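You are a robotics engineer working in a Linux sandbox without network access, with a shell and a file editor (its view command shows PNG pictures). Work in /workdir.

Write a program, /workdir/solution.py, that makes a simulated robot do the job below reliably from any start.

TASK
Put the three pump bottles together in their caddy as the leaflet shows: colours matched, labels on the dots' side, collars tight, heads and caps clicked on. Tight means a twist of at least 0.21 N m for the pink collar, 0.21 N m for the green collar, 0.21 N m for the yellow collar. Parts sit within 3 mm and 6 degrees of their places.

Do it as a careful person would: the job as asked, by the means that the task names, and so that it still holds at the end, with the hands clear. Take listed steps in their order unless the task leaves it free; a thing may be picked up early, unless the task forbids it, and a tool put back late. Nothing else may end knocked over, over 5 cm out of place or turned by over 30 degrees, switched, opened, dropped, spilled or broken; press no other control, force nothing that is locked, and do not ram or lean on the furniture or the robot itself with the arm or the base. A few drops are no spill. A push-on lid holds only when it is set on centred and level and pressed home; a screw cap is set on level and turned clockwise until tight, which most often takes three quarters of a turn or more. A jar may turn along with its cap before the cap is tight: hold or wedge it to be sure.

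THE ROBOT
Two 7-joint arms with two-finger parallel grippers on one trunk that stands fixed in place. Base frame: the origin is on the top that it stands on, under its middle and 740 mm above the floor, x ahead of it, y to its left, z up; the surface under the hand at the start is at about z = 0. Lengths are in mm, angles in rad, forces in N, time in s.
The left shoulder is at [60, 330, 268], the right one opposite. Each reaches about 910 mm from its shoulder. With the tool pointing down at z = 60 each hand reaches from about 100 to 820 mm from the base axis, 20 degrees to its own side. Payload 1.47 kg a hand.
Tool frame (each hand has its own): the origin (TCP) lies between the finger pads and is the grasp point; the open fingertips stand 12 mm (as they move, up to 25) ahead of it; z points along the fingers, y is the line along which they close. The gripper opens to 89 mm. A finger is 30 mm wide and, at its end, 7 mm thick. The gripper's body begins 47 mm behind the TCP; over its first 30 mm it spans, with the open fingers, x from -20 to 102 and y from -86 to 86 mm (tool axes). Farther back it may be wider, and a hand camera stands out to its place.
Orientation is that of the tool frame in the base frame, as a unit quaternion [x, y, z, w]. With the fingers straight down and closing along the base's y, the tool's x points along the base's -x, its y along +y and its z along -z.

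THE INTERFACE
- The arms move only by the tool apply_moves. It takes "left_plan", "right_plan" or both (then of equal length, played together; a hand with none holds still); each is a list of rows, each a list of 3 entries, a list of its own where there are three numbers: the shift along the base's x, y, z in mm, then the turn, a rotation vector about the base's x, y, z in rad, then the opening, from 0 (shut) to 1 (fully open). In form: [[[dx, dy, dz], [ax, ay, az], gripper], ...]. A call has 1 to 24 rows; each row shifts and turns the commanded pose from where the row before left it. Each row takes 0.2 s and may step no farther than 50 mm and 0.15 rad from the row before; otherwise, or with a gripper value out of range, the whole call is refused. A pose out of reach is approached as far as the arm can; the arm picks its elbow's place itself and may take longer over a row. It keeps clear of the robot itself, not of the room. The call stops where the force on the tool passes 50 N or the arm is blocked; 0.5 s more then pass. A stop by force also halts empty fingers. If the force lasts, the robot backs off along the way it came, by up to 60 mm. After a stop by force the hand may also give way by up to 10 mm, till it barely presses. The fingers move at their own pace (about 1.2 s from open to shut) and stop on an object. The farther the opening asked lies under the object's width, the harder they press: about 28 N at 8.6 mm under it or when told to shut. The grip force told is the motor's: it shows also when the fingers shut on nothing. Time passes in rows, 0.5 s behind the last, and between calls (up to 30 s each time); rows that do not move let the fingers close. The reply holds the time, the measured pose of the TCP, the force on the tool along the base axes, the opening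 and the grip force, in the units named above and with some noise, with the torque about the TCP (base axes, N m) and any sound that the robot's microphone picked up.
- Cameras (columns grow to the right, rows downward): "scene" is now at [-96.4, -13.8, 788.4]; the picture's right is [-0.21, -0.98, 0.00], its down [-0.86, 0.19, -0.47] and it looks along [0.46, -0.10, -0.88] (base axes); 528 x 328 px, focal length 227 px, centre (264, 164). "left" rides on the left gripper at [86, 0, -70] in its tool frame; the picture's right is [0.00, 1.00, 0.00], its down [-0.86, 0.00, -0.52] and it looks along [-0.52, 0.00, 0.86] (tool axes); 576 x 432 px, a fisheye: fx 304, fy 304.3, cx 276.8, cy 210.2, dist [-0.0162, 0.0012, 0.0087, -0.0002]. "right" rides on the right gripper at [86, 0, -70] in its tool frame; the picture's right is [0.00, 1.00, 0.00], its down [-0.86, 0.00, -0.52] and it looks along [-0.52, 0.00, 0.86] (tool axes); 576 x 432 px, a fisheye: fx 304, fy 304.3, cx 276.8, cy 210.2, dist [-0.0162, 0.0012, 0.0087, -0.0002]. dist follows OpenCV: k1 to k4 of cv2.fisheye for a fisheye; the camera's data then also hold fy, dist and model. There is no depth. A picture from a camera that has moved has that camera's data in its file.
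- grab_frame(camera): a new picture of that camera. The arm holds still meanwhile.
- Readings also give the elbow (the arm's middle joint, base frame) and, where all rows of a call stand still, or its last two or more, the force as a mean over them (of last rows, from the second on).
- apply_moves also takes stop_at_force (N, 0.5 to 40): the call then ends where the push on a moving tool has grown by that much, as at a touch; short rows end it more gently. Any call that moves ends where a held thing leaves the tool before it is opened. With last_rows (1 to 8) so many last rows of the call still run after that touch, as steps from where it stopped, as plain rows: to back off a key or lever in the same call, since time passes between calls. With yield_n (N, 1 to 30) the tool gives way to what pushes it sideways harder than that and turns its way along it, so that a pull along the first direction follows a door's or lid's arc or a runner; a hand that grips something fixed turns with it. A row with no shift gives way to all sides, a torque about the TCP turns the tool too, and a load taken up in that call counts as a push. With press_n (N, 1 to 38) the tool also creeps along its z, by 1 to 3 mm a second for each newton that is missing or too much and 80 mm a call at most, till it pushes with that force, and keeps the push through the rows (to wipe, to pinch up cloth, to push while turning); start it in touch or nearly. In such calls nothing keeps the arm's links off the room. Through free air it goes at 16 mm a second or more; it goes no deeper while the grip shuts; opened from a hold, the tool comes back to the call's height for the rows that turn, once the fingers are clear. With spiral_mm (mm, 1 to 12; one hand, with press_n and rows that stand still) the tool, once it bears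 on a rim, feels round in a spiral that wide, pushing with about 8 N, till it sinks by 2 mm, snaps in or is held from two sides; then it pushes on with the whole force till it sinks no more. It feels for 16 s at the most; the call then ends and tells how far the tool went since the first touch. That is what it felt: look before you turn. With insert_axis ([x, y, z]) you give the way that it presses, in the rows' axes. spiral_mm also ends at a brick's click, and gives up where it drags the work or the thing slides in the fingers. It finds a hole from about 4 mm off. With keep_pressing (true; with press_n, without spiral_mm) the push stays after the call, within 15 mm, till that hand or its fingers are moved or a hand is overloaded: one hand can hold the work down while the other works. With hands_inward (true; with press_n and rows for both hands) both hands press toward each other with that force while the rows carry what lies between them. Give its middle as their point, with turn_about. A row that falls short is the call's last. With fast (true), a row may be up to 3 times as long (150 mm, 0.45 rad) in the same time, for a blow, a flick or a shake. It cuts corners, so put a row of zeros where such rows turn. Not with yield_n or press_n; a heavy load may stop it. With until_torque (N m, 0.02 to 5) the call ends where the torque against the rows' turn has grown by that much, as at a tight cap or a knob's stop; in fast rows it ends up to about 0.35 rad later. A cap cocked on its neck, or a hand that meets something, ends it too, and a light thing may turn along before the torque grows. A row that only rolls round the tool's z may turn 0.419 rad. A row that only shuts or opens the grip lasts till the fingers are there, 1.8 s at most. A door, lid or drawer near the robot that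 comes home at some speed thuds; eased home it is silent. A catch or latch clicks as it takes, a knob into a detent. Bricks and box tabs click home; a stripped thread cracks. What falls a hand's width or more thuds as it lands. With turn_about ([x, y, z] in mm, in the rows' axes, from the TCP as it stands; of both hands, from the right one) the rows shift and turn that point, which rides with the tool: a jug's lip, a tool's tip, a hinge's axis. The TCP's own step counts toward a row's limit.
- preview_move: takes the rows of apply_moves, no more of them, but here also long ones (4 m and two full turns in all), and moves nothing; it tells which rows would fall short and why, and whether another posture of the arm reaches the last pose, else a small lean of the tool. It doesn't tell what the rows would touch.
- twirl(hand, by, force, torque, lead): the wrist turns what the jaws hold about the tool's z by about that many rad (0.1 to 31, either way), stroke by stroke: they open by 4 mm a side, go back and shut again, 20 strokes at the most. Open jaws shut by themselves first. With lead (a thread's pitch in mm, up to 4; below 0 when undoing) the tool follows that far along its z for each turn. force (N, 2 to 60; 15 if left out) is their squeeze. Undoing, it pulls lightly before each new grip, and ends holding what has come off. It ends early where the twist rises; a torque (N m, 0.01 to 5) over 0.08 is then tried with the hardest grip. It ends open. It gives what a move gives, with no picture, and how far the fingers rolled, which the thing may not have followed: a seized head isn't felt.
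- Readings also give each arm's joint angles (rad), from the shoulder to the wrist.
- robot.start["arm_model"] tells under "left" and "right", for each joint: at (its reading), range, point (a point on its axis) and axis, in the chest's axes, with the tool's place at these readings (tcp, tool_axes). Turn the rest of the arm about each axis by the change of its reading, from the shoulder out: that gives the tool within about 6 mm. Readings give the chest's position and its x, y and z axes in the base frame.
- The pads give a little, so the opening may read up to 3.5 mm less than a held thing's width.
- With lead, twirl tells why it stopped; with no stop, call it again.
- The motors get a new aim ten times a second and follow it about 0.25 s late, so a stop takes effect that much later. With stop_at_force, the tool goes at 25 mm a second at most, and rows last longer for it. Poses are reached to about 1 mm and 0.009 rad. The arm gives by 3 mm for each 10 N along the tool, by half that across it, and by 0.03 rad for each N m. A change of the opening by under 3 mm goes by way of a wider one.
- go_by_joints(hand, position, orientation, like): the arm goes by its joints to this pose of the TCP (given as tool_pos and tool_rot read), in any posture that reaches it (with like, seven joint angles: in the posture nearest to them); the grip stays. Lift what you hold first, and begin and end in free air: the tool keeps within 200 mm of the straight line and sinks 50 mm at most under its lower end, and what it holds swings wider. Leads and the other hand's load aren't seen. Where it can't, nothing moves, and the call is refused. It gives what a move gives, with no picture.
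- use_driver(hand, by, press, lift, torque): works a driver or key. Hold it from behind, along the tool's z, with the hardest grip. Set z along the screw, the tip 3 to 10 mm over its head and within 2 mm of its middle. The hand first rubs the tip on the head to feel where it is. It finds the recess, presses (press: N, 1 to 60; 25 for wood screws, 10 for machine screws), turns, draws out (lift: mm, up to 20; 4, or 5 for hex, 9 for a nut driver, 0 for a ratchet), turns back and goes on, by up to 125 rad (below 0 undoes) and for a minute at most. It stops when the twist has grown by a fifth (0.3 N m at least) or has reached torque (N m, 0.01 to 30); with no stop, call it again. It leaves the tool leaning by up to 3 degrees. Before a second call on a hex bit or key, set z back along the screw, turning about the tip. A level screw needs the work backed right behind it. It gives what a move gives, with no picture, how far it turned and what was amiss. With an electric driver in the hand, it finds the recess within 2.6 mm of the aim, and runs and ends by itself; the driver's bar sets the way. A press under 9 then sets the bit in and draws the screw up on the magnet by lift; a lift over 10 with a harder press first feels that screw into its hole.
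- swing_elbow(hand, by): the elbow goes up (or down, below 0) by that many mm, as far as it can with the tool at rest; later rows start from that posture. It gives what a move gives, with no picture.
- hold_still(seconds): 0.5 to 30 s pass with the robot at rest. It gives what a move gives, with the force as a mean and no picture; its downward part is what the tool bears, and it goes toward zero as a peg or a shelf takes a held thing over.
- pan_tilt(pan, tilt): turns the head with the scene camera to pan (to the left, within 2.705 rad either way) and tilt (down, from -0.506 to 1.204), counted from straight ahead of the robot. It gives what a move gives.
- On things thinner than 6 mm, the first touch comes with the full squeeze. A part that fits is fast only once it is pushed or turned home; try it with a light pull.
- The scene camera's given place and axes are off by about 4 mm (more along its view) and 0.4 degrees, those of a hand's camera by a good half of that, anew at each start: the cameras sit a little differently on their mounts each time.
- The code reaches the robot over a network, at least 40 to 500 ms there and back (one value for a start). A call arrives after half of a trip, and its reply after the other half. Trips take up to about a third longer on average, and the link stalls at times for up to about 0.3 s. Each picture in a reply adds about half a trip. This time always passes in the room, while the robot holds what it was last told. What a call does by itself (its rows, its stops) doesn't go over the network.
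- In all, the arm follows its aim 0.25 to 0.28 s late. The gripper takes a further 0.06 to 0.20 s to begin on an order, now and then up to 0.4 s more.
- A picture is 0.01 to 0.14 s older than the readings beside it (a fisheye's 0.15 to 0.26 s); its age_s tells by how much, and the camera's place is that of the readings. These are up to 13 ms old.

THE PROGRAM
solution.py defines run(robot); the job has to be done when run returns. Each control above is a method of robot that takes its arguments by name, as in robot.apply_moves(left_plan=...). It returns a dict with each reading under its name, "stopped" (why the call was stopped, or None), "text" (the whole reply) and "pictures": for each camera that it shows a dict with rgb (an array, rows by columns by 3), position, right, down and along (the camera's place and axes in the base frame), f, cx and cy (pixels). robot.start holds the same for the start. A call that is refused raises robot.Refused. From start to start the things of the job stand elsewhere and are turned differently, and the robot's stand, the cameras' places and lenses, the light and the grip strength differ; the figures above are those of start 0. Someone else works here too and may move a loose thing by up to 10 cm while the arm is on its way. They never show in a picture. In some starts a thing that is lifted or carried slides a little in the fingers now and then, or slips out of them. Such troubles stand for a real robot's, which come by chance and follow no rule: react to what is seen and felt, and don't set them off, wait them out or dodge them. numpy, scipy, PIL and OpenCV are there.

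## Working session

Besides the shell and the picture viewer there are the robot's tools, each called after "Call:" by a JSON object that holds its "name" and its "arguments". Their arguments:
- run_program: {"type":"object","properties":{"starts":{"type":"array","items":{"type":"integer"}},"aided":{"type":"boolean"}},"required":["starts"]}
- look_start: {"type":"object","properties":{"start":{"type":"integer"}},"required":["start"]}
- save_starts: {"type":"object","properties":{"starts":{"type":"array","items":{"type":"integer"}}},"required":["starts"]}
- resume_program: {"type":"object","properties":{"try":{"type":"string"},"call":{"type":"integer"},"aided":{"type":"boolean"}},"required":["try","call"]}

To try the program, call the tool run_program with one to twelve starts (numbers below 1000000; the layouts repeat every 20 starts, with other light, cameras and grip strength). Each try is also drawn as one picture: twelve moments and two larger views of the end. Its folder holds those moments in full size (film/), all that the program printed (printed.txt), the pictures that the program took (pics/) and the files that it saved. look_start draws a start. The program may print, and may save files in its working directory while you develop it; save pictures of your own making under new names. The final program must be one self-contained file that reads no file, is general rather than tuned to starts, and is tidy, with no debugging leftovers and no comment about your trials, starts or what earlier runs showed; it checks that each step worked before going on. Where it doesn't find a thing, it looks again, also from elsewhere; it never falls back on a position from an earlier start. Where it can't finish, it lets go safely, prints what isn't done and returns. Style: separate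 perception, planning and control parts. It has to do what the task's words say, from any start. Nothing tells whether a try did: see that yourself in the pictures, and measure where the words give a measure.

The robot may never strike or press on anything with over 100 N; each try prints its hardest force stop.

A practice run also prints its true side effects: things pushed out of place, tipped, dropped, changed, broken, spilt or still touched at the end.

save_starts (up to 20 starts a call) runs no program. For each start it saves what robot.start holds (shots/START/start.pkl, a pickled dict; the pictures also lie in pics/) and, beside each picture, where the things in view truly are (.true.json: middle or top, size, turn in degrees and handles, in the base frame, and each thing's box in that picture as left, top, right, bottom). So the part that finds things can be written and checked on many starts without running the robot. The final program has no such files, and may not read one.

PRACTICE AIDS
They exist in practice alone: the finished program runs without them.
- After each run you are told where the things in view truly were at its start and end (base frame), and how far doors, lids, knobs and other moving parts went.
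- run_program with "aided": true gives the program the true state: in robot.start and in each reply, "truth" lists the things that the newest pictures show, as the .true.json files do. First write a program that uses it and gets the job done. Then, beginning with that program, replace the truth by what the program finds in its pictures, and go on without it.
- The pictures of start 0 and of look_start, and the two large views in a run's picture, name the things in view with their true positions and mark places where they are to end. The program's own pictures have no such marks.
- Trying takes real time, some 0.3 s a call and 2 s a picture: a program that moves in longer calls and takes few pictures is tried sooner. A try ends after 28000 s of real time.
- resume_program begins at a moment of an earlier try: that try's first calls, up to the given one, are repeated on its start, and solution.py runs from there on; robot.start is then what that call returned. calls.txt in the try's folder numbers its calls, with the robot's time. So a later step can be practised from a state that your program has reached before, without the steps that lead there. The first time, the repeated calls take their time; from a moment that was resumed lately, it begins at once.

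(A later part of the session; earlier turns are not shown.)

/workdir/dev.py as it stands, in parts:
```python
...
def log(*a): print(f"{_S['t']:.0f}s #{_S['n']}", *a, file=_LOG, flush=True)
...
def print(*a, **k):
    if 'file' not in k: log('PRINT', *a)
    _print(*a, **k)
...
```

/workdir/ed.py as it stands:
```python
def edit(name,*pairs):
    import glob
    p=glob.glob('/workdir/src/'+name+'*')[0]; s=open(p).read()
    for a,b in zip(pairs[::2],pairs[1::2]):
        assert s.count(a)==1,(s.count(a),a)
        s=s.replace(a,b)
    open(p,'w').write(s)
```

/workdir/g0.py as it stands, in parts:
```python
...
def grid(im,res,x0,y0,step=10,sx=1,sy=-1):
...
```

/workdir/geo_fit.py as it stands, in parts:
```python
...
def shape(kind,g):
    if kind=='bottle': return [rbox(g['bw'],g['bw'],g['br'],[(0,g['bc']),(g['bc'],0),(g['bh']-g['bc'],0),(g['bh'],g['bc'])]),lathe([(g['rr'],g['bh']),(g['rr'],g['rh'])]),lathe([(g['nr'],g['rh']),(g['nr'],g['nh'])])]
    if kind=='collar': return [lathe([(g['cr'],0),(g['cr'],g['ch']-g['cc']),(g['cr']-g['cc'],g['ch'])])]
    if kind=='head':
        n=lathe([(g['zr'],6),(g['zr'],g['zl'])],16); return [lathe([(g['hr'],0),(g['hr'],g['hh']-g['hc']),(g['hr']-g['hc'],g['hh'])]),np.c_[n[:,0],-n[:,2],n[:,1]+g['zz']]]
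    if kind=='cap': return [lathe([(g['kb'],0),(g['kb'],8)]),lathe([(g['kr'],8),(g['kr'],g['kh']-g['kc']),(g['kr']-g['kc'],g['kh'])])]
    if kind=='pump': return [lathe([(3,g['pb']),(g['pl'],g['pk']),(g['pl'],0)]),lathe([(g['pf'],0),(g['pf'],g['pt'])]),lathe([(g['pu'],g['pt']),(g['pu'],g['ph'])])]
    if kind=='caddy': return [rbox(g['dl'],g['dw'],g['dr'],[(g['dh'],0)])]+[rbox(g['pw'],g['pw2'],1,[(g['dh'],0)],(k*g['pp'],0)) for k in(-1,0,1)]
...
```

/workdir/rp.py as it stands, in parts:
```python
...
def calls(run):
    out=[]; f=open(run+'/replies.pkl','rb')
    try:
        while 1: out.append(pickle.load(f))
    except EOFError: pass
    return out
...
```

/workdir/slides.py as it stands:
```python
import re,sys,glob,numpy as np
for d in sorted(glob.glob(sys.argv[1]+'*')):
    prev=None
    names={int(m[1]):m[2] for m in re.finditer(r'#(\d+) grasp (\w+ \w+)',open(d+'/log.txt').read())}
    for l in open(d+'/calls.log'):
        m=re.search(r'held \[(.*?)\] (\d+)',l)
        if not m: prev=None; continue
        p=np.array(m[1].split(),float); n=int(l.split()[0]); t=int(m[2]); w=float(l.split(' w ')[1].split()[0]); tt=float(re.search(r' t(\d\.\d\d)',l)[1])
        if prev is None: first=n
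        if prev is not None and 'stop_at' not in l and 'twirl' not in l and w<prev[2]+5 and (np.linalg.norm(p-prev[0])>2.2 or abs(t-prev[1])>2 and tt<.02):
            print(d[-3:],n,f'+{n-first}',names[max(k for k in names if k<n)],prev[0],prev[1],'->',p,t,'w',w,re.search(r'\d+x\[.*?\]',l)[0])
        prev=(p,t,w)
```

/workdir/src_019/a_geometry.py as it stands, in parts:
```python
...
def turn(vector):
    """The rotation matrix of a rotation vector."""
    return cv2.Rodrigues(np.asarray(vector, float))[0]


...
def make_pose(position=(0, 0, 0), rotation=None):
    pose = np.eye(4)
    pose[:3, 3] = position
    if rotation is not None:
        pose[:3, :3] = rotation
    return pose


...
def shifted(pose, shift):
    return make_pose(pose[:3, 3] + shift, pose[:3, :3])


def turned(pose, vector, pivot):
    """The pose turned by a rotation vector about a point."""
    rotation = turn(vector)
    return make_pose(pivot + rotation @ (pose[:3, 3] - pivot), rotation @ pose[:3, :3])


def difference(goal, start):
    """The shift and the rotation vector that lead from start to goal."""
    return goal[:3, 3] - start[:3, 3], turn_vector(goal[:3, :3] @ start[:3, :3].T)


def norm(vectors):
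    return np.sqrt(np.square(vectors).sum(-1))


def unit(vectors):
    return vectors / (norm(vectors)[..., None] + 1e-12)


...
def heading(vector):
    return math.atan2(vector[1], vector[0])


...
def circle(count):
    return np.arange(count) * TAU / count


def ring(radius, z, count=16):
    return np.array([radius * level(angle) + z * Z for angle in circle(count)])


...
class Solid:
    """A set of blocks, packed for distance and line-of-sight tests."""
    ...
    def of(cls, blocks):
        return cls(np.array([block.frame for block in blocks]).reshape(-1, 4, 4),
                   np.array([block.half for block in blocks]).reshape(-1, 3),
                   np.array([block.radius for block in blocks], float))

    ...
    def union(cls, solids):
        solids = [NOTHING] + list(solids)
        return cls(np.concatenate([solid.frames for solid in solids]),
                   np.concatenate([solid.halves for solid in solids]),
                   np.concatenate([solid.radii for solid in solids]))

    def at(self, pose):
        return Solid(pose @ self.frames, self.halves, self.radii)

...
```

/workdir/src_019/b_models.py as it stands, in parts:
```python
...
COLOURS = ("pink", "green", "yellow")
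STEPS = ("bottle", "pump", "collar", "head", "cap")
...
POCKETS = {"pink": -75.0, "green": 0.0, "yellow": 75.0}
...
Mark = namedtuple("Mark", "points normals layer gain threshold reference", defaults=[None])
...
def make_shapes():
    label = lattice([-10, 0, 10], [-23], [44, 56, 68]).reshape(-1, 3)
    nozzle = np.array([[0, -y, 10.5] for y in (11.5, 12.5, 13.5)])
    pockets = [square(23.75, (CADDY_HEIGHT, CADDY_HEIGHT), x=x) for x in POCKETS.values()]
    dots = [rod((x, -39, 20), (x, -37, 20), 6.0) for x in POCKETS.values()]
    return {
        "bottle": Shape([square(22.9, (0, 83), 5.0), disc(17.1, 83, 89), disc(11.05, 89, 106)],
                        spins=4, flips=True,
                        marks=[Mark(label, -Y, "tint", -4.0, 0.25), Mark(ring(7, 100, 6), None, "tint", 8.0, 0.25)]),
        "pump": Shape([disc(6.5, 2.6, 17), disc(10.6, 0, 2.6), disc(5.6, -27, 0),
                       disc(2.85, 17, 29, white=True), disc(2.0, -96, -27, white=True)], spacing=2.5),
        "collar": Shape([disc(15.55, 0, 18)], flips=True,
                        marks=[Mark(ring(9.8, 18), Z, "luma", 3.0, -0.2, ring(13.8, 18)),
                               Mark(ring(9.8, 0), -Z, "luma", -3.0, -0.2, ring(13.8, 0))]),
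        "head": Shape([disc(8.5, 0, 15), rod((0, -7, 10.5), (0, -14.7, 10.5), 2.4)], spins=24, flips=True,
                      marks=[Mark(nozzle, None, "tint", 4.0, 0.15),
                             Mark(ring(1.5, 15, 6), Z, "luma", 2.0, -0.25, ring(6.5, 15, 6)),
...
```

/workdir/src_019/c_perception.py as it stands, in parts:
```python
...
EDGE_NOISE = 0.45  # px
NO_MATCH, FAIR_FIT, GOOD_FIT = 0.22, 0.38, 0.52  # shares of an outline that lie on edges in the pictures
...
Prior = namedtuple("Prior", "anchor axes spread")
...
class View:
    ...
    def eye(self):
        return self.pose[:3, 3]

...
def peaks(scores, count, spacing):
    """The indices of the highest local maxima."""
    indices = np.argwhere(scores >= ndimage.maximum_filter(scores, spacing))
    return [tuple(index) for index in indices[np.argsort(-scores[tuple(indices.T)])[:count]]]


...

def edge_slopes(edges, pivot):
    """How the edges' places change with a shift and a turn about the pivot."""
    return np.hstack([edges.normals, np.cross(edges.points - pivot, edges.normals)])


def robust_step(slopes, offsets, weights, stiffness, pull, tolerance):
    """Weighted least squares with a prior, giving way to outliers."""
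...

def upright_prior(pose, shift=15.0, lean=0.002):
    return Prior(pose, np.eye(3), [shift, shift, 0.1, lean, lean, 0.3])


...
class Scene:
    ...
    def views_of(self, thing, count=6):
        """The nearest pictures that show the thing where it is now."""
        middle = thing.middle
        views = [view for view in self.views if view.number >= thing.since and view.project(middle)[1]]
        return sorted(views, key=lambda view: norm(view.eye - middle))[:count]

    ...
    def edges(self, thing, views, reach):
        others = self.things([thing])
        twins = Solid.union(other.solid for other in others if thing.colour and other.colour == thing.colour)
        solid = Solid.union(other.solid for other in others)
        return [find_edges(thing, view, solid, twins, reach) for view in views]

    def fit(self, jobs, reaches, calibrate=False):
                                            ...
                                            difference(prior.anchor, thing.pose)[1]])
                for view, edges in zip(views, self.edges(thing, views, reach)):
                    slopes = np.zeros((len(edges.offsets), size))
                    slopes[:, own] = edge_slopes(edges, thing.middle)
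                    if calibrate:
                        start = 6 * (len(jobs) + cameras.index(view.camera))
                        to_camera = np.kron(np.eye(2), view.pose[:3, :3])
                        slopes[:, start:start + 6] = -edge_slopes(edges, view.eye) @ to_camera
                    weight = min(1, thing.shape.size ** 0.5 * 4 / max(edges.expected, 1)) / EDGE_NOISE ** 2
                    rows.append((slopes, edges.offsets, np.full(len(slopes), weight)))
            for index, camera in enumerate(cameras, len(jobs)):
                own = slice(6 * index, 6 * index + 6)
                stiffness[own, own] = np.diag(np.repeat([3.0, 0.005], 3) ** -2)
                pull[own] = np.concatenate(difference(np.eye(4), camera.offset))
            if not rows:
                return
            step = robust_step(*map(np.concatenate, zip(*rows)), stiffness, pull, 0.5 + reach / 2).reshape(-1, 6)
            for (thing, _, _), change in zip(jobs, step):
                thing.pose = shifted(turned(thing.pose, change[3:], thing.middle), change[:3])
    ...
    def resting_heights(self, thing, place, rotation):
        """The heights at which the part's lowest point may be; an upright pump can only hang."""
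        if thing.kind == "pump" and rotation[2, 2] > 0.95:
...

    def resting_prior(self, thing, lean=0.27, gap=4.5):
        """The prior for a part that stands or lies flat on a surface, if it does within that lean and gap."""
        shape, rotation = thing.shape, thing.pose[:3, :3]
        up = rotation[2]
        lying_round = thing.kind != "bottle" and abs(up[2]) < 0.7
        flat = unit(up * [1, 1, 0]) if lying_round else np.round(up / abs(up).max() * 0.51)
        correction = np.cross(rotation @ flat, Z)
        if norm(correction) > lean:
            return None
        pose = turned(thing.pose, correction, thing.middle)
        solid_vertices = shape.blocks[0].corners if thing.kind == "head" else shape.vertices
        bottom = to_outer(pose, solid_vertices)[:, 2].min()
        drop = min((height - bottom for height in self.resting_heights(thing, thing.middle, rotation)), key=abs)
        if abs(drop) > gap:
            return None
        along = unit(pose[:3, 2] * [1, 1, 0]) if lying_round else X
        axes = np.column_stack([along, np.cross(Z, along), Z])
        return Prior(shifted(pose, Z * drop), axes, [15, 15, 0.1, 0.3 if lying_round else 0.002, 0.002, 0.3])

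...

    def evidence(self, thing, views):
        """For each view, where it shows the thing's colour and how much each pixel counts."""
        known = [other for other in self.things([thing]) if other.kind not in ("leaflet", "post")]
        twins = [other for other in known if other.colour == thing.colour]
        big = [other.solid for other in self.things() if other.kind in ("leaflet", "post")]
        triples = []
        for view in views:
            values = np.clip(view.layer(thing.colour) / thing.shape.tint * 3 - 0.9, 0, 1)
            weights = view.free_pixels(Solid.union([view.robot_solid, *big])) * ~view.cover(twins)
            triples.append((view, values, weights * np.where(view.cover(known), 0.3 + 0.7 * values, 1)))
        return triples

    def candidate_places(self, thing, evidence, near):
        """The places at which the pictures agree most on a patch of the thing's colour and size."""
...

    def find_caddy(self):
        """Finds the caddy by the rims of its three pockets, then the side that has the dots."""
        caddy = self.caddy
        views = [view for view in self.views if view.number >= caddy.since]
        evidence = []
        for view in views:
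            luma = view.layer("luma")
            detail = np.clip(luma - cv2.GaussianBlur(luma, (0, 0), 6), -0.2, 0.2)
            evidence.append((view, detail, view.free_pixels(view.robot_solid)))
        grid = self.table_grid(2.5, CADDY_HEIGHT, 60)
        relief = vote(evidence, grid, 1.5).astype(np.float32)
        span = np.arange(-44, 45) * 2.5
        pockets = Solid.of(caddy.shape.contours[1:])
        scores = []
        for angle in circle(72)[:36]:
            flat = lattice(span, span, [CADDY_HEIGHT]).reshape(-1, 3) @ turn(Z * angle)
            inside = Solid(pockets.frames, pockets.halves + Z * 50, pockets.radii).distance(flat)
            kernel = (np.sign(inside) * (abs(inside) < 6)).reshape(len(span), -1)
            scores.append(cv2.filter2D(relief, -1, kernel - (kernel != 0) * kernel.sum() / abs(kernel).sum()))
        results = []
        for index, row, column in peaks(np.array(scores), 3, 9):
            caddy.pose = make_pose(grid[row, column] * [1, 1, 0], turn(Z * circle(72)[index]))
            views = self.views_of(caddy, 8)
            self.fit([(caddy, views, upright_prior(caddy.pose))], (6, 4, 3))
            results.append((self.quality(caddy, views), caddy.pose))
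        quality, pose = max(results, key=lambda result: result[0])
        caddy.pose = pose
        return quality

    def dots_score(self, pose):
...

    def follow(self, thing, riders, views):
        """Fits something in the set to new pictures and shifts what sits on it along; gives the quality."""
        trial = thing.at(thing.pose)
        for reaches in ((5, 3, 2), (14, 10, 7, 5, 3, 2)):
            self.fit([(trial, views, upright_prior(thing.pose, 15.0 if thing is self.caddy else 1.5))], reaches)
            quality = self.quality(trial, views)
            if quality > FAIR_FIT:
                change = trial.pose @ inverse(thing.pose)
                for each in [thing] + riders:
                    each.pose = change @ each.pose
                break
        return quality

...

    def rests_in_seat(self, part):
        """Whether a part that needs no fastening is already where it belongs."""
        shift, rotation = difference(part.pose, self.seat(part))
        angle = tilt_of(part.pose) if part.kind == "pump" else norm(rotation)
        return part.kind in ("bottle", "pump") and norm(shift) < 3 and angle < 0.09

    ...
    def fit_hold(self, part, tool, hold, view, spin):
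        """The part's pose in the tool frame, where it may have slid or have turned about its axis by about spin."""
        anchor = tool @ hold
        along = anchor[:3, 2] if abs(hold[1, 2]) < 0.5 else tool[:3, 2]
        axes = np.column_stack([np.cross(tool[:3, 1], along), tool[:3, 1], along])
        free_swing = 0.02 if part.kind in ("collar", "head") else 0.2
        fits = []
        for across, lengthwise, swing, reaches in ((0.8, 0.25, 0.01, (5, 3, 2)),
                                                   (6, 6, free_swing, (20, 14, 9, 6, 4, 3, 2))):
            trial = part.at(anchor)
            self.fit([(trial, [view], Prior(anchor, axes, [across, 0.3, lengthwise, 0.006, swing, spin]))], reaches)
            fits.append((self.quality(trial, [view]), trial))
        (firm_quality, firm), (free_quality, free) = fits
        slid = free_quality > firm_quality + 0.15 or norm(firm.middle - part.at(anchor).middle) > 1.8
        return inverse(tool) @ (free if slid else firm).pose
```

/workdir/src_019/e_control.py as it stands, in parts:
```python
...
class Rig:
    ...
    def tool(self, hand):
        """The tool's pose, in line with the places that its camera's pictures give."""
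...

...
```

```bash
cd /workdir; python3 slides.py runs/01 2>&1 | tail -40; grep -h "fit_hold" runs/019_*/log.txt | awk '{print}' | grep -v "d\[ *-\?0\.[0-9]* *-\?0\.[0-9]* *-\?0\.[0-9]*\]" | head -60
```

```text
Traceback (most recent call last):
  File "/workdir/slides.py", line 5, in <module>
    for l in open(d+'/calls.log'):
             ~~~~^^^^^^^^^^^^^^^^
FileNotFoundError: [Errno 2] No such file or directory: 'runs/010_start100/calls.log'
234s #118 fit_hold v28 d[0.1 0.  0. ] [-0.  -0.1  0. ] err[-1.2  0.3  1.2] tilt 0+0 yaw+0 
488s #250 fit_hold v50 d[1.6 0.3 0.2] [-0.4  0.1  0. ] err[-1.6 -1.   1.7] tilt 0+0 
554s #285 fit_hold v57 d[-0.4 -0.1 -0. ] [-0.1  0.4 -0.1] err[-0.7 -0.2 -0.2] tilt 1-0 
621s #315 fit_hold v62 d[0.6 0.3 0. ] [-0.1  0.2 -0. ] err[-1.1  0.1  0.5] tilt 1-1 
624s #318 fit_hold v63 d[-0.  -0.4 -0. ] [ 0.2 -0.2  0. ] err[-0.7  0.4 -0.2] tilt 1-1 
1161s #486 fit_hold v87 d[-18.7   0.4  22.1] [-0.   1.3 -0. ] err[ -5.8  21.6 -13.5] tilt 0+1 yaw-25 
1258s #536 fit_hold v96 d[-1.1  0.1  0.1] [ 0.  -0.2 -1. ] err[-0.5  1.1 -0.7] tilt 0+1 yaw+0 
1266s #540 fit_hold v97 d[ 0.2 -0.  -2.8] [-0.  -0.3  0.1] err[-0.9  1.   0.5] tilt 1-1 yaw+0 
1269s #543 fit_hold v98 d[-0.2  0.   0. ] [-0.   0.1  0.1] err[-1.6  0.7  0.2] tilt 1-1 yaw+0 
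1329s #578 fit_hold v104 d[-0.5 -0.1  0. ] [-0.  -0.3 -1.4] err[-0.6 -0.4  0.4] tilt 0+0 yaw-0 
1398s #619 fit_hold v112 d[-0.2  0.   0. ] [ 0.  -0.3  2. ] err[-0.9  0.5  0.1] tilt 0+0 yaw-0 
1486s #666 fit_hold v120 d[-1.   0.1 -0.3] [ 0.2 -0.1 -0.1] err[-1.8 -0.4 -0.5] tilt 0+0 
1626s #749 fit_hold v132 d[-1.3  0.   0.3] [ 0.2 -0.  -0.1] err[-0.2  1.3  0. ] tilt 0+0 
1676s #776 fit_hold v136 d[-2.6  0.3 -4.6] [ 0.5  4.1 -0.1] err[ 0.4 -2.4 -1.8] tilt 1+3 
532s #295 fit_hold v63 d[ 0.  -0.2 -0. ] [-0.7  0.9  0. ] err[0.1 0.3 0.9] tilt 0+1 
534s #298 fit_hold v64 d[ 0.1 -0.2  0. ] [ 0.5 -0.   0.1] err[-0.6  0.4  1.2] tilt 1-0 
540s #301 fit_hold v65 d[-0.1  0.2 -0. ] [-0.3  0.7  0. ] err[-0.4  0.9  1.4] tilt 1-1 
668s #381 fit_hold v85 d[-0.1 -0.3 -0. ] [-0.2  0.6 -0. ] err[-0.6 -0.3 -0.3] tilt 0+1 
716s #409 fit_hold v91 d[-0.8 -0.  -0. ] [-0.3  1.   0. ] err[-0.3 -0.9  0.3] tilt 1+0 
719s #412 fit_hold v92 d[-0.1 -0.  -0. ] [0.1 0.1 0. ] err[-0.9 -0.4  0.4] tilt 1+1 
791s #449 fit_hold v99 d[-0.1  0.4 -0. ] [-0.7  0.4  0. ] err[-1.6  0.1 -0.5] tilt 0+1 
794s #452 fit_hold v100 d[ 0.1  0.3 -0. ] [ 0.  -0.1  0. ] err[-1.8  0.4 -0.3] tilt 0+1 
934s #537 fit_hold v122 d[ 0.  -0.2 -0. ] [0.1 0.2 0.1] err[-1.3  0.3  0.4] tilt 1+1 
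995s #568 fit_hold v127 d[-0.2  0.2 -0. ] [-0.   0.1  0.1] err[-0.9  0.5 -0.5] tilt 0+0 
1150s #607 fit_hold v133 d[-1.   0.1  0.1] [ 0.   0.3 -0. ] err[-1.  -1.2 -0.8] tilt 1-0 
1162s #614 fit_hold v135 d[-0.1  0.  -3.2] [-0.  -0.1  0.1] err[-0.6 -1.1 -1.1] tilt 1-1 
1316s #707 fit_hold v157 d[ 0.  -0.  -4.5] [ 0. -0.  0.] err[-0.6 -0.3 -0.2] tilt 0+0 
1588s #822 fit_hold v183 d[-0.8  0.1 -3.7] [ 0.  -1.4 -0. ] err[-1.8 -0.5 -0. ] tilt 1+0 
522s #340 fit_hold v74 d[-0.1  0.1 -0. ] [ 0.1  0.6 -0. ] err[ 0.6 -0.3  0.4] tilt 1-1 
524s #343 fit_hold v75 d[ 0.1 -0.1 -0. ] [-0.1 -0.1  0. ] err[0.4 0.2 0.6] tilt 0+0 
632s #425 fit_hold v96 d[-0.3  0.3 -0. ] [-0.   0.4  0. ] err[ 0.3 -0.8  0.7] tilt 0+1 
694s #464 fit_hold v103 d[ 0.2 -0.2  0. ] [-0.3 -0.5 -0. ] err[ 0.4 -0.1  0.1] tilt 0+1 
807s #530 fit_hold v114 d[ 0.  -0.1 -0. ] [ 0.  -0.2 -0. ] err[ 0.3 -0.2 -0.2] tilt 1-0 
1746s #930 fit_hold v192 d[ 1.5  2.3 -2.2] [-0.   0.5  0.4] err[ 1.7 -2.4  1.1] tilt 89+1 
1792s #958 fit_hold v196 d[-2.1 -2.4  1. ] [ 0.5 -0.4 -0.1] err[ 1.   0.3 -1.8] tilt 23+0 
1853s #994 fit_hold v201 d[-0.1 -0.1  0. ] [-0.  -0.4  0.1] err[ 0.   0.5 -1.8] tilt 1-1 yaw+1 
151s #103 fit_hold v27 d[ 0.3 -0.1  0. ] [ 0.1 -0.  -0.1] err[-0.6 -0.5 -0.4] tilt 90+0 
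273s #184 fit_hold v43 d[ 0.7 -0.1  5.5] [ 0.1 -0.2 -0. ] err[-1.  -0.4  1. ] tilt 0+0 yaw-0 
436s #298 fit_hold v67 d[ 5.6  0.6 15.8] [-0.7 -3.4  0.4] err[-0.7 -0.2 -1. ] tilt 3+0 yaw+90 
513s #345 fit_hold v75 d[-0.5  0.1 -0. ] [ 0.  -0.5  0.2] err[-0.6 -1.   1. ] tilt 0+1 yaw-0 
515s #348 fit_hold v76 d[ 0.8 -0.3  1.1] [0.3 0.3 0.6] err[ 0.4 -0.7  2.1] tilt 0+0 yaw-1 
557s #379 fit_hold v82 d[-0.3  0.1 -0. ] [ 0.1  0.7 -0. ] err[-0.6 -0.4  0.2] tilt 0+1 
597s #410 fit_hold v89 d[ 0.1 -0.   0. ] [ 0.  -0.2  0. ] err[ 0.1 -0.4 -0.1] tilt 0+1 
636s #437 fit_hold v94 d[-0.4  0.1 -0. ] [0.1 0.4 0. ] err[-0.2 -1.  -0.2] tilt 0+0 
681s #469 fit_hold v100 d[-1.2  0.1  0.4] [-0.   0.6  0. ] err[-0.1 -1.3 -0.8] tilt 0+1 
810s #505 fit_hold v106 d[-1.2  0.1  0.7] [0.  0.7 0. ] err[-0.3  0.3 -0.4] tilt 0+1 
853s #533 fit_hold v110 d[-1.1  0.   0.1] [-0.   0.3  0. ] err[-0.9 -0.4 -0.6] tilt 0+0 
1235s #657 fit_hold v130 d[-2.2 -2.1  1.9] [0.1 0.5 0.2] err[ 2.   1.2 -1.8] tilt 0+1 yaw-4 
304s #173 fit_hold v38 d[ 0.3  0.3 -0. ] [-0.1 -0.3  0.2] err[-0.6  0.8  0.7] tilt 0+0 yaw-0 
567s #332 fit_hold v69 d[-9.2  0.2  8. ] [-0.2  6.   0.1] err[ 2.9  4.1 -8.1] tilt 0+6 
700s #421 fit_hold v91 d[-0.8  0.3  0. ] [-0.1  0.8 -0.1] err[-0.3 -0.2 -0.4] tilt 0+1 
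750s #452 fit_hold v97 d[-1.1  0.1 -0. ] [ 0.2  0.9 -0.1] err[-0.5  0.2  0.8] tilt 1+0 
963s #581 fit_hold v125 d[-1.   0.1  0.1] [0.  0.3 0. ] err[ 0.4  0.1 -0.3] tilt 1-0 
1658s #874 fit_hold v174 d[-0.1 -0.2  0. ] [-0. -0.  0.] err[-0.3  0.8 -0.6] tilt 1-1 yaw+1 
1661s #877 fit_hold v175 d[-0.   0.2  0. ] [-0.  -0.1 -0. ] err[-0.9  0.9 -0.6] tilt 1-1 yaw+1 
1818s #976 fit_hold v191 d[-1.4  0.3 -0.3] [ 0.2 -0.  -0.2] err[-0.8  1.1 -1.8] tilt 0+0 
1821s #979 fit_hold v192 d[-0.  -0.3 -0. ] [ 0.1 -0.1 -0.1] err[-0.8  1.2 -1.4] tilt 0+0 
1890s #1022 fit_hold v198 d[-0.2  0.1 -0. ] [0.  0.3 0.1] err[-0.5  0.7 -0.8] tilt 0+1 
245s #152 fit_hold v34 d[-0.9  0.1  5.2] [ 0.1 -0.4  0. ] err[0.4 0.4 0.4] tilt 0+1 yaw-0 
692s #496 fit_hold v97 d[ 0.4  0.  15.3] [-0.1 11.2  0. ] err[0.2 1.3 0.3] tilt 79-0 
```

```bash
cd /workdir; python3 slides.py runs/019 2>&1 | tail -40; grep -n "#332 \|#496 " runs/019_*/log.txt | head; grep -h "^33[0-2] " runs/019_start114/calls.log | cut -c1-330
```

```text
108 773 +1 yellow cap [ 0.5  0.3 28.8] 0 -> [ 0.9 -0.1 22.3] 1 w 38.0 14x[ -43.  -188.6  132.6]
109 611 +8 green collar [-0.  -0.1 18.4] 1 -> [ 0.2 -0.2 15.2] 1 w 30.1 14x[-135.9 -261.9  -60.3]
109 704 +8 green collar [-0.1 -0.3 19.1] 0 -> [ 0.8  0.1 14.8] 1 w 29.9 14x[-134.6 -263.2  -60.7]
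111 180 +1 pink bottle [-0.2  0.2 22.7] 0 -> [ 0.4  0.3 29.2] 1 w 46.0 24x[  67.8 -263.    81.2]
111 295 +1 yellow bottle [ 8.9  0.5 34.1] 2 -> [ 9.5  0.5 36.5] 2 w 46.0 23x[191.  -56.8 109.8]
113 615 +1 green collar [-0.5  0.2 17.2] 22 -> [-0.4  0.4 17.6] 2 w 30.9 19x[ 59.8 369.3  69.5]
114 148 +1 green bottle [ 0.2 -0.3 23.1] 0 -> [-0.1 -0.4 27.8] 0 w 46.0 16x[-226.  -310.3   82.6]
116 650 +55 pink head [-2.3 -0.4 20.5] 2 -> [ -5.8  -0.7 -37.8] 9 w 0.3 17x[ 296.5 -302.3  -64.6]
116 932 +3 yellow head [ 2.7 -0.5 22.2] 0 -> [ 1.9 -0.1 17.5] 0 w 16.9 16x[  49.2 -182.5  128.4]
116 1832 +99 yellow cap [ 0.1 -0.1 27.8] 2 -> [ 7.  -0.4 24.3] 41 w 38.3 5x[-19.  131.9 -88.9]
116 1973 +113 yellow cap [-0.2 -0.6 27.7] 2 -> [-4.9 -0.3 26.6] 30 w 38.1 5x[-18.4 115.8 -78.4]
116 2113 +111 yellow cap [-0.3  0.1 27.9] 1 -> [ 5.8  0.2 23.9] 40 w 38.5 5x[-19.3 128.5 -89.7]
116 2375 +104 yellow cap [ 0.1 -0.4 28.2] 1 -> [ 6.4 -0.4 25.2] 38 w 38.6 5x[-17.8 112.1 -80.1]
116 2513 +111 yellow cap [ 0.2  0.1 27.2] 2 -> [ 4.7  0.4 25.2] 48 w 39.2 4x[-19.4 114.6 -80.4]
116 2656 +112 yellow cap [ 0.1  0.6 27.5] 3 -> [-5.5 -0.  24.1] 43 w 38.0 4x[-19.1 108.  -79.6]
116 2769 +86 yellow cap [ 0.1 -0.5 28.6] 0 -> [-6.2 -0.  23.2] 49 w 38.1 4x[-18.3  97.2 -80.9]
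116 2842 +39 yellow cap [-0.   0.3 27.8] 1 -> [ 7.2  0.3 20.5] 67 w 38.0 5x[-17.   88.  -78.9]
runs/019_start113/log.txt:79:567s #332 fit_hold v69 d[-9.2  0.2  8. ] [-0.2  6.   0.1] err[ 2.9  4.1 -8.1] tilt 0+6 
runs/019_start114/log.txt:59:485s #332 update yellow bottle q0.84 lead0.90 since66 err[ 0.3  0.5 -0.1] tilt 90+0 
runs/019_start114/log.txt:60:485s #332 grasp yellow bottle left tilt0>0 open60 
runs/019_start114/log.txt:92:692s #496 fit_hold v97 d[ 0.4  0.  15.3] [-0.1 11.2  0. ] err[0.2 1.3 0.3] tilt 79-0 
runs/019_start116/log.txt:98:537s #332 update pink collar q0.81 lead1.67 since64 err[-1.2 -0.4 -0.1] tilt 0+0 
runs/019_start116/log.txt:99:537s #332 grasp pink collar left tilt0>seat open45 
330 484.0 apply l 3x[ 73.6 -30.2   1.3]  [208.6, 64.4, 150.2] y-0.39 t0.00 F [-0.9, 0.7, 0.0] M [-0.02, -0.01, -0.02] w 88.9   
331 484.8 apply l 1x[0. 0. 0.]  [207.7, 64.3, 150.6] y-0.39 t0.00 F [0.2, 0.4, -0.6] M [0.0, -0.04, 0.01] w 88.9   
```

```bash
cd /workdir; cat > /tmp/e1.py <<'EOF'
from ed import edit
edit('b_','Mark(ring(7, 100, 6), None, "tint", 8.0, 0.25)','Mark(ring(7, 100, 8), None, "tint", 8.0, 0.25)')
edit('c_',
'''def upright_prior(pose, shift=15.0, lean=0.002):
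    return Prior(pose, np.eye(3), [shift, shift, 0.1, lean, lean, 0.3])
''','''def upright_prior(pose):
    """The prior for something that stands on the table."""
    anchor = make_pose(pose[:3, 3] * [1, 1, 0], turn(Z * heading(pose[:3, 0])))
    return Prior(anchor, np.eye(3), [15, 15, 0.1, 0.002, 0.002, 0.3])
''',
'''def edge_slopes(edges, pivot):
''','''def edge_weights(edges, thing):
    """How much each edge counts; many points on one outline are not independent."""
    weight = min(1, thing.shape.size ** 0.5 * 4 / max(edges.expected, 1)) / EDGE_NOISE ** 2
    return np.full(len(edges.offsets), weight)


def edge_slopes(edges, pivot):
''',
'''                    weight = min(1, thing.shape.size ** 0.5 * 4 / max(edges.expected, 1)) / EDGE_NOISE ** 2
                    rows.append((slopes, edges.offsets, np.full(len(slopes), weight)))
''','''                    rows.append((slopes, edges.offsets, edge_weights(edges, thing)))
''',
'''        solid = Solid.union(other.solid for other in others)
        return [find_edges''','''        boards = [board.shape.solid.at(shifted(board.pose, Z * -1.5)) for board in self.boards]
        solid = Solid.union([other.solid for other in others] + boards)
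        return [find_edges''',
'''        drop = min((height - bottom for height in self.resting_heights(thing, thing.middle, rotation)), key=abs)
''','''        drop = min((height - bottom for height in self.resting_heights(thing, thing.middle, rotation)),
                   key=abs, default=math.inf)
''',
'''        for across, lengthwise, swing, reaches in ((0.8, 0.25, 0.01, (5, 3, 2)),
                                                   (6, 6, free_swing, (20, 14, 9, 6, 4, 3, 2))):
''','''        free_across = 1.2 + 5 * norm(np.cross(along, tool[:3, 2]))
        for across, lengthwise, swing, reaches in ((0.8, 0.25, 0.01, (5, 3, 2)),
                                                   (free_across, 6, free_swing, (20, 14, 9, 6, 4, 3, 2))):
''')
s=open('src/c_perception.py').read()
a=s.index('    def follow(self, thing, riders, views):'); b=s.index('    def rests_in_seat')
s=s[:a]+'''    def seated_parts(self, kinds=STEPS, colours=COLOURS):
        return [part for part in self.parts.values() if part.seated and part.kind in kinds and part.colour in colours]

    def fit_level(self, things, riders, views, reaches, play):
        """Shifts and turns things as one, at their heights, till their outlines lie on edges in the pictures."""
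        pivot, stiffness, total = things[0].middle, np.diag(np.array([play, play, 0.3]) ** -2), np.zeros(3)
        for reach in reaches:
            rows = [(edge_slopes(edges, pivot)[:, [0, 1, 5]], edges.offsets, edge_weights(edges, thing))
                    for thing in things for edges in self.edges(thing, views, reach)]
            step = robust_step(*map(np.concatenate, zip(*rows)), stiffness, -total, 0.5 + reach / 2)
            total += step
            for thing in things + riders:
                thing.pose = shifted(turned(thing.pose, Z * step[2], pivot), step * [1, 1, 0])

    def follow(self, things, riders, views, play=1.5):
        """Fits things in the set to new pictures and moves the riders along; gives the best quality among them."""
        poses = [thing.pose for thing in things + riders]
        for reaches in ((5, 3, 2), (14, 10, 7, 5, 3, 2))[:1 + (play > 5)]:
            self.fit_level(things, riders, views, reaches, play)
            quality = max(self.quality(thing, views) for thing in things)
            if quality > FAIR_FIT - 0.1 * (play < 5):
                break
            for thing, pose in zip(things + riders, poses):
                thing.pose = pose
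        return quality

    def follow_set(self, views):
        """Fits the caddy together with its bottles; gives the quality."""
        return self.follow([self.caddy] + self.seated_parts(STEPS[:1]), self.seated_parts(STEPS[1:]), views, 15.0)

    def follow_base(self, part, views):
        """Fits what the part goes onto, within its play in the set; gives the quality."""
        if part.kind == "bottle":
            return self.follow([self.caddy], [], views)
        bottle, *stack = self.seated_parts(colours=[part.colour])
        quality = self.follow([bottle], stack, views)
        if part.kind == "head":
            self.follow(stack[:1], [], views)
        return quality

    def place_set(self, pose):
        """Puts the caddy there, with what it holds."""
        shift, rotation = difference(pose, self.caddy.pose)
        for thing in self.seated_parts() + [self.caddy]:
            thing.pose = shifted(turned(thing.pose, Z * rotation[2], self.caddy.middle), shift * [1, 1, 0])

    def find_set(self, first):
        """Finds the caddy anew by its pockets or its bottles, in the pictures from that number on."""
        caddy, old = self.caddy, self.caddy.pose
        caddy.since = first
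        views = [view for view in self.views if view.number >= first]
        guesses = [pose if pose[:3, 0] @ old[:3, 0] > 0 else pose @ make_pose(rotation=turn(Z * math.pi))
                   for pose in self.caddy_guesses(views)]
        places = [(POCKETS[bottle.colour], place * [1, 1, 0]) for bottle in self.seated_parts(STEPS[:1])
                  for place in self.candidate_places(bottle, self.evidence(bottle, views, False), bottle.middle)]
        for (x, place), (next_x, next_place) in itertools.combinations(places, 2):
            if next_x > x and abs(norm(next_place - place) - (next_x - x)) < 15:
                along = unit(next_place - place)
                guesses.append(make_pose(place - x * along, turn(Z * heading(along))))
        results = [(NO_MATCH, old)]
        for guess in [old] + guesses:
            self.place_set(guess)
            nearest = self.views_of(caddy, 8)
            if nearest and self.follow_set(nearest) > FAIR_FIT:
                things = [caddy] + self.seated_parts(STEPS[:1])
                results.append((np.mean([self.quality(thing, nearest) for thing in things]), caddy.pose))
        self.place_set(max(results, key=lambda result: result[0])[1])

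'''+s[b:]
open('src/c_perception.py','w').write(s)
edit('c_',
'''    def evidence(self, thing, views):
        """For each view, where it shows the thing's colour and how much each pixel counts."""
        known = [other for other in self.things([thing]) if other.kind not in ("leaflet", "post")]
''','''    def evidence(self, thing, views, trust=True):
        """For each view, where it shows the thing's colour and how much each pixel counts.

        With trust, the other things are taken to be where they were last seen.
        """
        known = [other for other in self.things([thing]) if trust and other.kind not in ("leaflet", "post")]
''',
'''    def find_caddy(self):
        """Finds the caddy by the rims of its three pockets, then the side that has the dots."""
        caddy = self.caddy
        views = [view for view in self.views if view.number >= caddy.since]
        evidence = []
''','''    def caddy_guesses(self, views):
        """Poses of the caddy at which the pictures show the rims of three pockets."""
        evidence = []
''',
'''        pockets = Solid.of(caddy.shape.contours[1:])
''','''        pockets = Solid.of(self.caddy.shape.contours[1:])
''',
'''        results = []
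        for index, row, column in peaks(np.array(scores), 3, 9):
            caddy.pose = make_pose(grid[row, column] * [1, 1, 0], turn(Z * circle(72)[index]))
            views''','''        return [make_pose(grid[row, column] * [1, 1, 0], turn(Z * circle(72)[index]))
                for index, row, column in peaks(np.array(scores), 3, 9)]

    def find_caddy(self):
        """Finds the empty caddy, whichever way round; gives the quality."""
        caddy, results = self.caddy, []
        for caddy.pose in self.caddy_guesses(self.views):
            views''',
'''        quality, pose = max(results, key=lambda result: result[0])
        caddy.pose = pose
        return quality
''','''        quality, caddy.pose = max(results, key=lambda result: result[0])
        return quality
''')
EOF
python3 /tmp/e1.py; grep -n "follow\|seat_offset" runs/019_start109/log.txt | sed -n 1,400p | awk '{print $3,$4,$5,$6,$7}' | grep follow | awk '{k=$2" "$3; if ($2=="caddy") k="caddy"; print}' | head -5; grep -h "follow" runs/019_*/log.txt | grep -v caddy | grep bottle | sed 's/.* q\([0-9.]*\) .*/\1/' | sort -n | awk '{a[int($1*10)]++} END{for(i=0;i<10;i++) print i/10, a[i]}'; grep -h "follow" runs/019_*/log.txt | grep pump | sed 's/.* q\([0-9.]*\) .*/\1/' | sort -n | awk '{a[int($1*10)]++} END{for(i=0;i<10;i++) print i/10, a[i]}'
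```

```text
follow caddy q0.78 d[0.2 0.3]
follow caddy q0.80 d[-0.6 0.
follow caddy q0.85 d[ 0.8
follow caddy q0.69 d[-0.6 0.2]
follow caddy q0.61 d[-0. -0.4]
0 17
0.1 20
0.2 9
0.3 
0.4 7
0.5 20
0.6 29
0.7 72
0.8 40
0.9 
0 25
0.1 2
0.2 
0.3 
0.4 1
0.5 6
0.6 10
0.7 3
0.8 
0.9 
```

```bash
cd /workdir; for r in runs/019_*; do echo $r $(grep "follow" $r/log.txt | grep bottle | sed 's/.* q\([0-9.]*\) .*/\1/' | sort -n | head -8); done
python3 - <<'EOF'
s=open('src/c_perception.py').read()
a=s.index('    def fit_level(self'); b=s.index('    def follow_base')
s=s[:a]+'''    def follow(self, things, riders, views, reaches=(5, 3, 2), play=1.5, least=NO_MATCH):
        """Shifts and turns upright things as one, with their riders, till they fit the pictures.

        Tells whether one of them then has more than the least quality; if none has, nothing moves.
        """
        poses = [thing.pose for thing in things + riders]
        pivot, stiffness, total = things[0].middle, np.diag(np.array([play, play, 0.3]) ** -2), np.zeros(3)
        for reach in reaches:
            rows = [(edge_slopes(edges, pivot)[:, [0, 1, 5]], edges.offsets, edge_weights(edges, thing))
                    for thing in things for edges in self.edges(thing, views, reach)]
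            step = robust_step(*map(np.concatenate, zip(*rows)), stiffness, -total, 0.5 + reach / 2)
            total += step
            for thing in things + riders:
                thing.pose = shifted(turned(thing.pose, Z * step[2], pivot), step * [1, 1, 0])
        if any(self.quality(thing, views) > least for thing in things):
            return True
        for thing, pose in zip(things + riders, poses):
            thing.pose = pose
        return False

    def follow_set(self, views):
        """Fits the caddy together with its bottles; tells whether the pictures show them."""
        things, riders = [self.caddy] + self.seated_parts(STEPS[:1]), self.seated_parts(STEPS[1:])
        return any(self.follow(things, riders, views, reaches, 15.0, FAIR_FIT)
                   for reaches in ((5, 3, 2), (14, 10, 7, 5, 3, 2)))

'''+s[b:]
open('src/c_perception.py','w').write(s)
from ed import edit
edit('c_','''within its play in the set; gives the quality."""''','''within its play in the set; tells whether that is in its place."""''',
'''        quality = self.follow([bottle], stack, views)
        if part.kind == "head":
            self.follow(stack[:1], [], views)
        return quality
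''','''        in_place = self.follow([bottle], stack, views)
        if part.kind == "head":
            self.follow(stack[:1], [], views, least=FAIR_FIT)
        return in_place
''',
'''if nearest and self.follow_set(nearest) > FAIR_FIT:''','''if nearest and self.follow_set(nearest):''')
EOF
```

```text
runs/019_start108 0.28 0.48 0.49 0.51 0.58 0.59 0.62 0.62
runs/019_start109 0.00 0.00 0.00 0.47 0.51 0.61 0.69 0.77
runs/019_start110 0.50 0.53 0.55 0.57 0.61 0.65 0.65 0.66
runs/019_start111 0.07 0.11 0.23 0.42 0.68 0.68 0.68 0.70
runs/019_start113 0.24 0.47 0.50 0.54 0.57 0.62 0.64 0.67
runs/019_start114 0.45 0.52 0.53 0.57 0.60 0.64 0.65 0.68
runs/019_start116 0.00 0.00 0.03 0.03 0.03 0.04 0.04 0.04
runs/019_start118 0.49 0.52 0.55 0.56 0.60 0.61 0.65 0.67
```

```bash
cd /workdir; grep -n -B3 -A2 "follow .* bottle q0\.[0-2]" runs/019_start111/log.txt runs/019_start113/log.txt runs/019_start108/log.txt | cut -c1-200
```

```text
runs/019_start111/log.txt-250-1538s #864   feel 6.0 free h-0.4 off [-0.4 -0.1] 
runs/019_start111/log.txt-251-1540s #865   feel 15.0 free h-1.4 off [0.2 0.7] snap
runs/019_start111/log.txt-252-1543s #869   follow caddy q0.46 d[0.3 0. ] err[-0.4 -0.2 -0.3] tilt 0+0 yaw+0
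runs/019_start111/log.txt:253:1543s #869   follow yellow bottle q0.23 d[0. 0.] err[ 0.6 -1.   1.6] tilt 0+0 yaw-0
runs/019_start111/log.txt-254-1543s #869 seat_offset yellow cap [-3.7  0.3 -0.1] err[ 0.4 -1.   1.7] tilt 0+0 
runs/019_start111/log.txt-255-1543s #869 look NO LOOK 
runs/019_start111/log.txt-256-1543s #869   follow caddy q0.45 d[-0.1 -0.1] err[-0.4 -0.3  0.6] tilt 0+0 yaw-0
runs/019_start111/log.txt:257:1543s #869   follow yellow bottle q0.11 d[0. 0.] err[ 2.2 -0.8  4.1] tilt 0+0 yaw-1
runs/019_start111/log.txt-258-1543s #869 seat_offset yellow cap [-10.5   3.2  -0.2] err[ 1.9 -0.9  7.2] tilt 0+0 
runs/019_start111/log.txt-259-1547s #872   follow caddy q0.46 d[1.1 0.7] err[1.1 0.4 3.8] tilt 0+0 yaw-3
runs/019_start111/log.txt:260:1547s #872   follow yellow bottle q0.07 d[0. 0.] err[ 8.7  2.3 12.8] tilt 0+0 yaw-3
runs/019_start111/log.txt-261-1547s #872 seat_offset yellow cap [-43.3  10.2  -0. ] err[ 7.9  2.2 25.7] tilt 0+0 
runs/019_start111/log.txt-262-1547s #872 PRINT The yellow cap is fast, but does not look right.
--
runs/019_start113/log.txt-283-1899s #1027   feel 6.0 free h0.5 off [-0.3  1. ] 
runs/019_start113/log.txt-284-1901s #1028   feel 15.0 free h-0.6 off [0.1 0.6] snap
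runs/019_start113/log.txt-285-1905s #1032   follow caddy q0.69 d[0.5 0.1] err[ 0.  -0.1 -0.6] tilt 0+0 yaw-0
runs/019_start113/log.txt:286:1905s #1032   follow yellow bottle q0.24 d[0. 0.] err[-0.4  0.2 -0.2] tilt 0+0 yaw+0
runs/019_start113/log.txt-287-1905s #1032 seat_offset yellow cap [-0.7  1.8 -0. ] err[-0.5  0.2 -0.9] tilt 0+0 
runs/019_start113/log.txt-288-1905s #1032 install yellow cap seated=True err[-0.5  0.2 -0.9] tilt 0+0
--
runs/019_start108/log.txt-255-1838s #874   feel 6.0 free h0.3 off [-0.5  0.1] 
runs/019_start108/log.txt-256-1840s #875   feel 15.0 free h-0.9 off [0.4 0.9] snap
runs/019_start108/log.txt-257-1844s #879   follow caddy q0.51 d[ 0.2 -0.5] err[ 0.1 -0.3 -0.3] tilt 0+0 yaw-1
runs/019_start108/log.txt:258:1844s #879   follow yellow bottle q0.28 d[0. 0.] err[ 0.4 -0.2  0.6] tilt 0+0 yaw-2
runs/019_start108/log.txt-259-1844s #879 seat_offset yellow cap [ 0.1  2.8 -0.1] err[ 0.  -0.5 -0.4] tilt 0+0 
runs/019_start108/log.txt-260-1844s #879 install yellow cap seated=True err[ 0.  -0.5 -0.4] tilt 0+0
```

```bash
cd /workdir; python3 - <<'EOF'
import re,glob,numpy as np,collections
for d in sorted(glob.glob('runs/019_*'))[:4]:
    names={int(m[1]):m[2] for m in re.finditer(r'#(\d+) grasp \w+ (\w+)',open(d+'/log.txt').read())}
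    A=collections.defaultdict(list)
    for l in open(d+'/calls.log'):
        m=re.search(r'^(\d+) \S+ apply (\w) 1x\[0. 0. 0.\].*?\[(.*?)\] y.* F \[(.*?)\]',l)
        if not m: continue
        n=int(m[1]); z=float(m[3].split(',')[2]); f=float(m[4].split(',')[2])
        k=names[max(k for k in names if k<n)] if 'held' in l else 'none'
        A[k].append(f)
    print(d,{k:(len(v),round(np.median(v),2),round(np.std(v),2)) for k,v in A.items()})
EOF
grep -n "mean" runs/019_start110/calls.log | head -3 | cut -c1-400; sed -n 120,200p runs/019_start116/log.txt | grep -n "head" | head -40 | cut -c1-180
```

```text
runs/019_start108 {'none': (142, np.float64(0.1), np.float64(0.47)), 'bottle': (9, np.float64(-0.5), np.float64(0.23)), 'pump': (9, np.float64(-0.1), np.float64(0.39)), 'collar': (9, np.float64(-0.1), np.float64(0.31)), 'head': (14, np.float64(-0.05), np.float64(0.43)), 'cap': (15, np.float64(0.2), np.float64(0.41))}
runs/019_start109 {'none': (256, np.float64(0.1), np.float64(0.47)), 'bottle': (12, np.float64(-0.2), np.float64(0.53)), 'pump': (17, np.float64(-0.1), np.float64(0.49)), 'collar': (48, np.float64(0.0), np.float64(0.51)), 'head': (5, np.float64(0.3), np.float64(0.85))}
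runs/019_start110 {'none': (207, np.float64(0.0), np.float64(0.5)), 'bottle': (9, np.float64(-0.2), np.float64(0.41)), 'pump': (16, np.float64(-0.1), np.float64(0.62)), 'collar': (11, np.float64(-0.2), np.float64(0.46)), 'head': (19, np.float64(-0.1), np.float64(0.57)), 'cap': (7, np.float64(0.2), np.float64(0.33))}
runs/019_start111 {'none': (151, np.float64(0.0), np.float64(0.48)), 'bottle': (15, np.float64(-0.3), np.float64(0.39)), 'pump': (9, np.float64(-0.1), np.float64(0.45)), 'collar': (11, np.float64(-0.1), np.float64(0.45)), 'head': (13, np.float64(0.1), np.float64(0.35)), 'cap': (8, np.float64(-0.35), np.float64(0.62))}
14:870s #446 still_there green head False err[-1.1 -0.3 -1.4] tilt 0+17 yaw+0 
28:1018s #489 update pink head q0.78 lead1.49 since70 err[-0.7 -0.5 -0.7] tilt 0+0 yaw+1 
29:1018s #489 grasp pink head right tilt0>seat open31 
```

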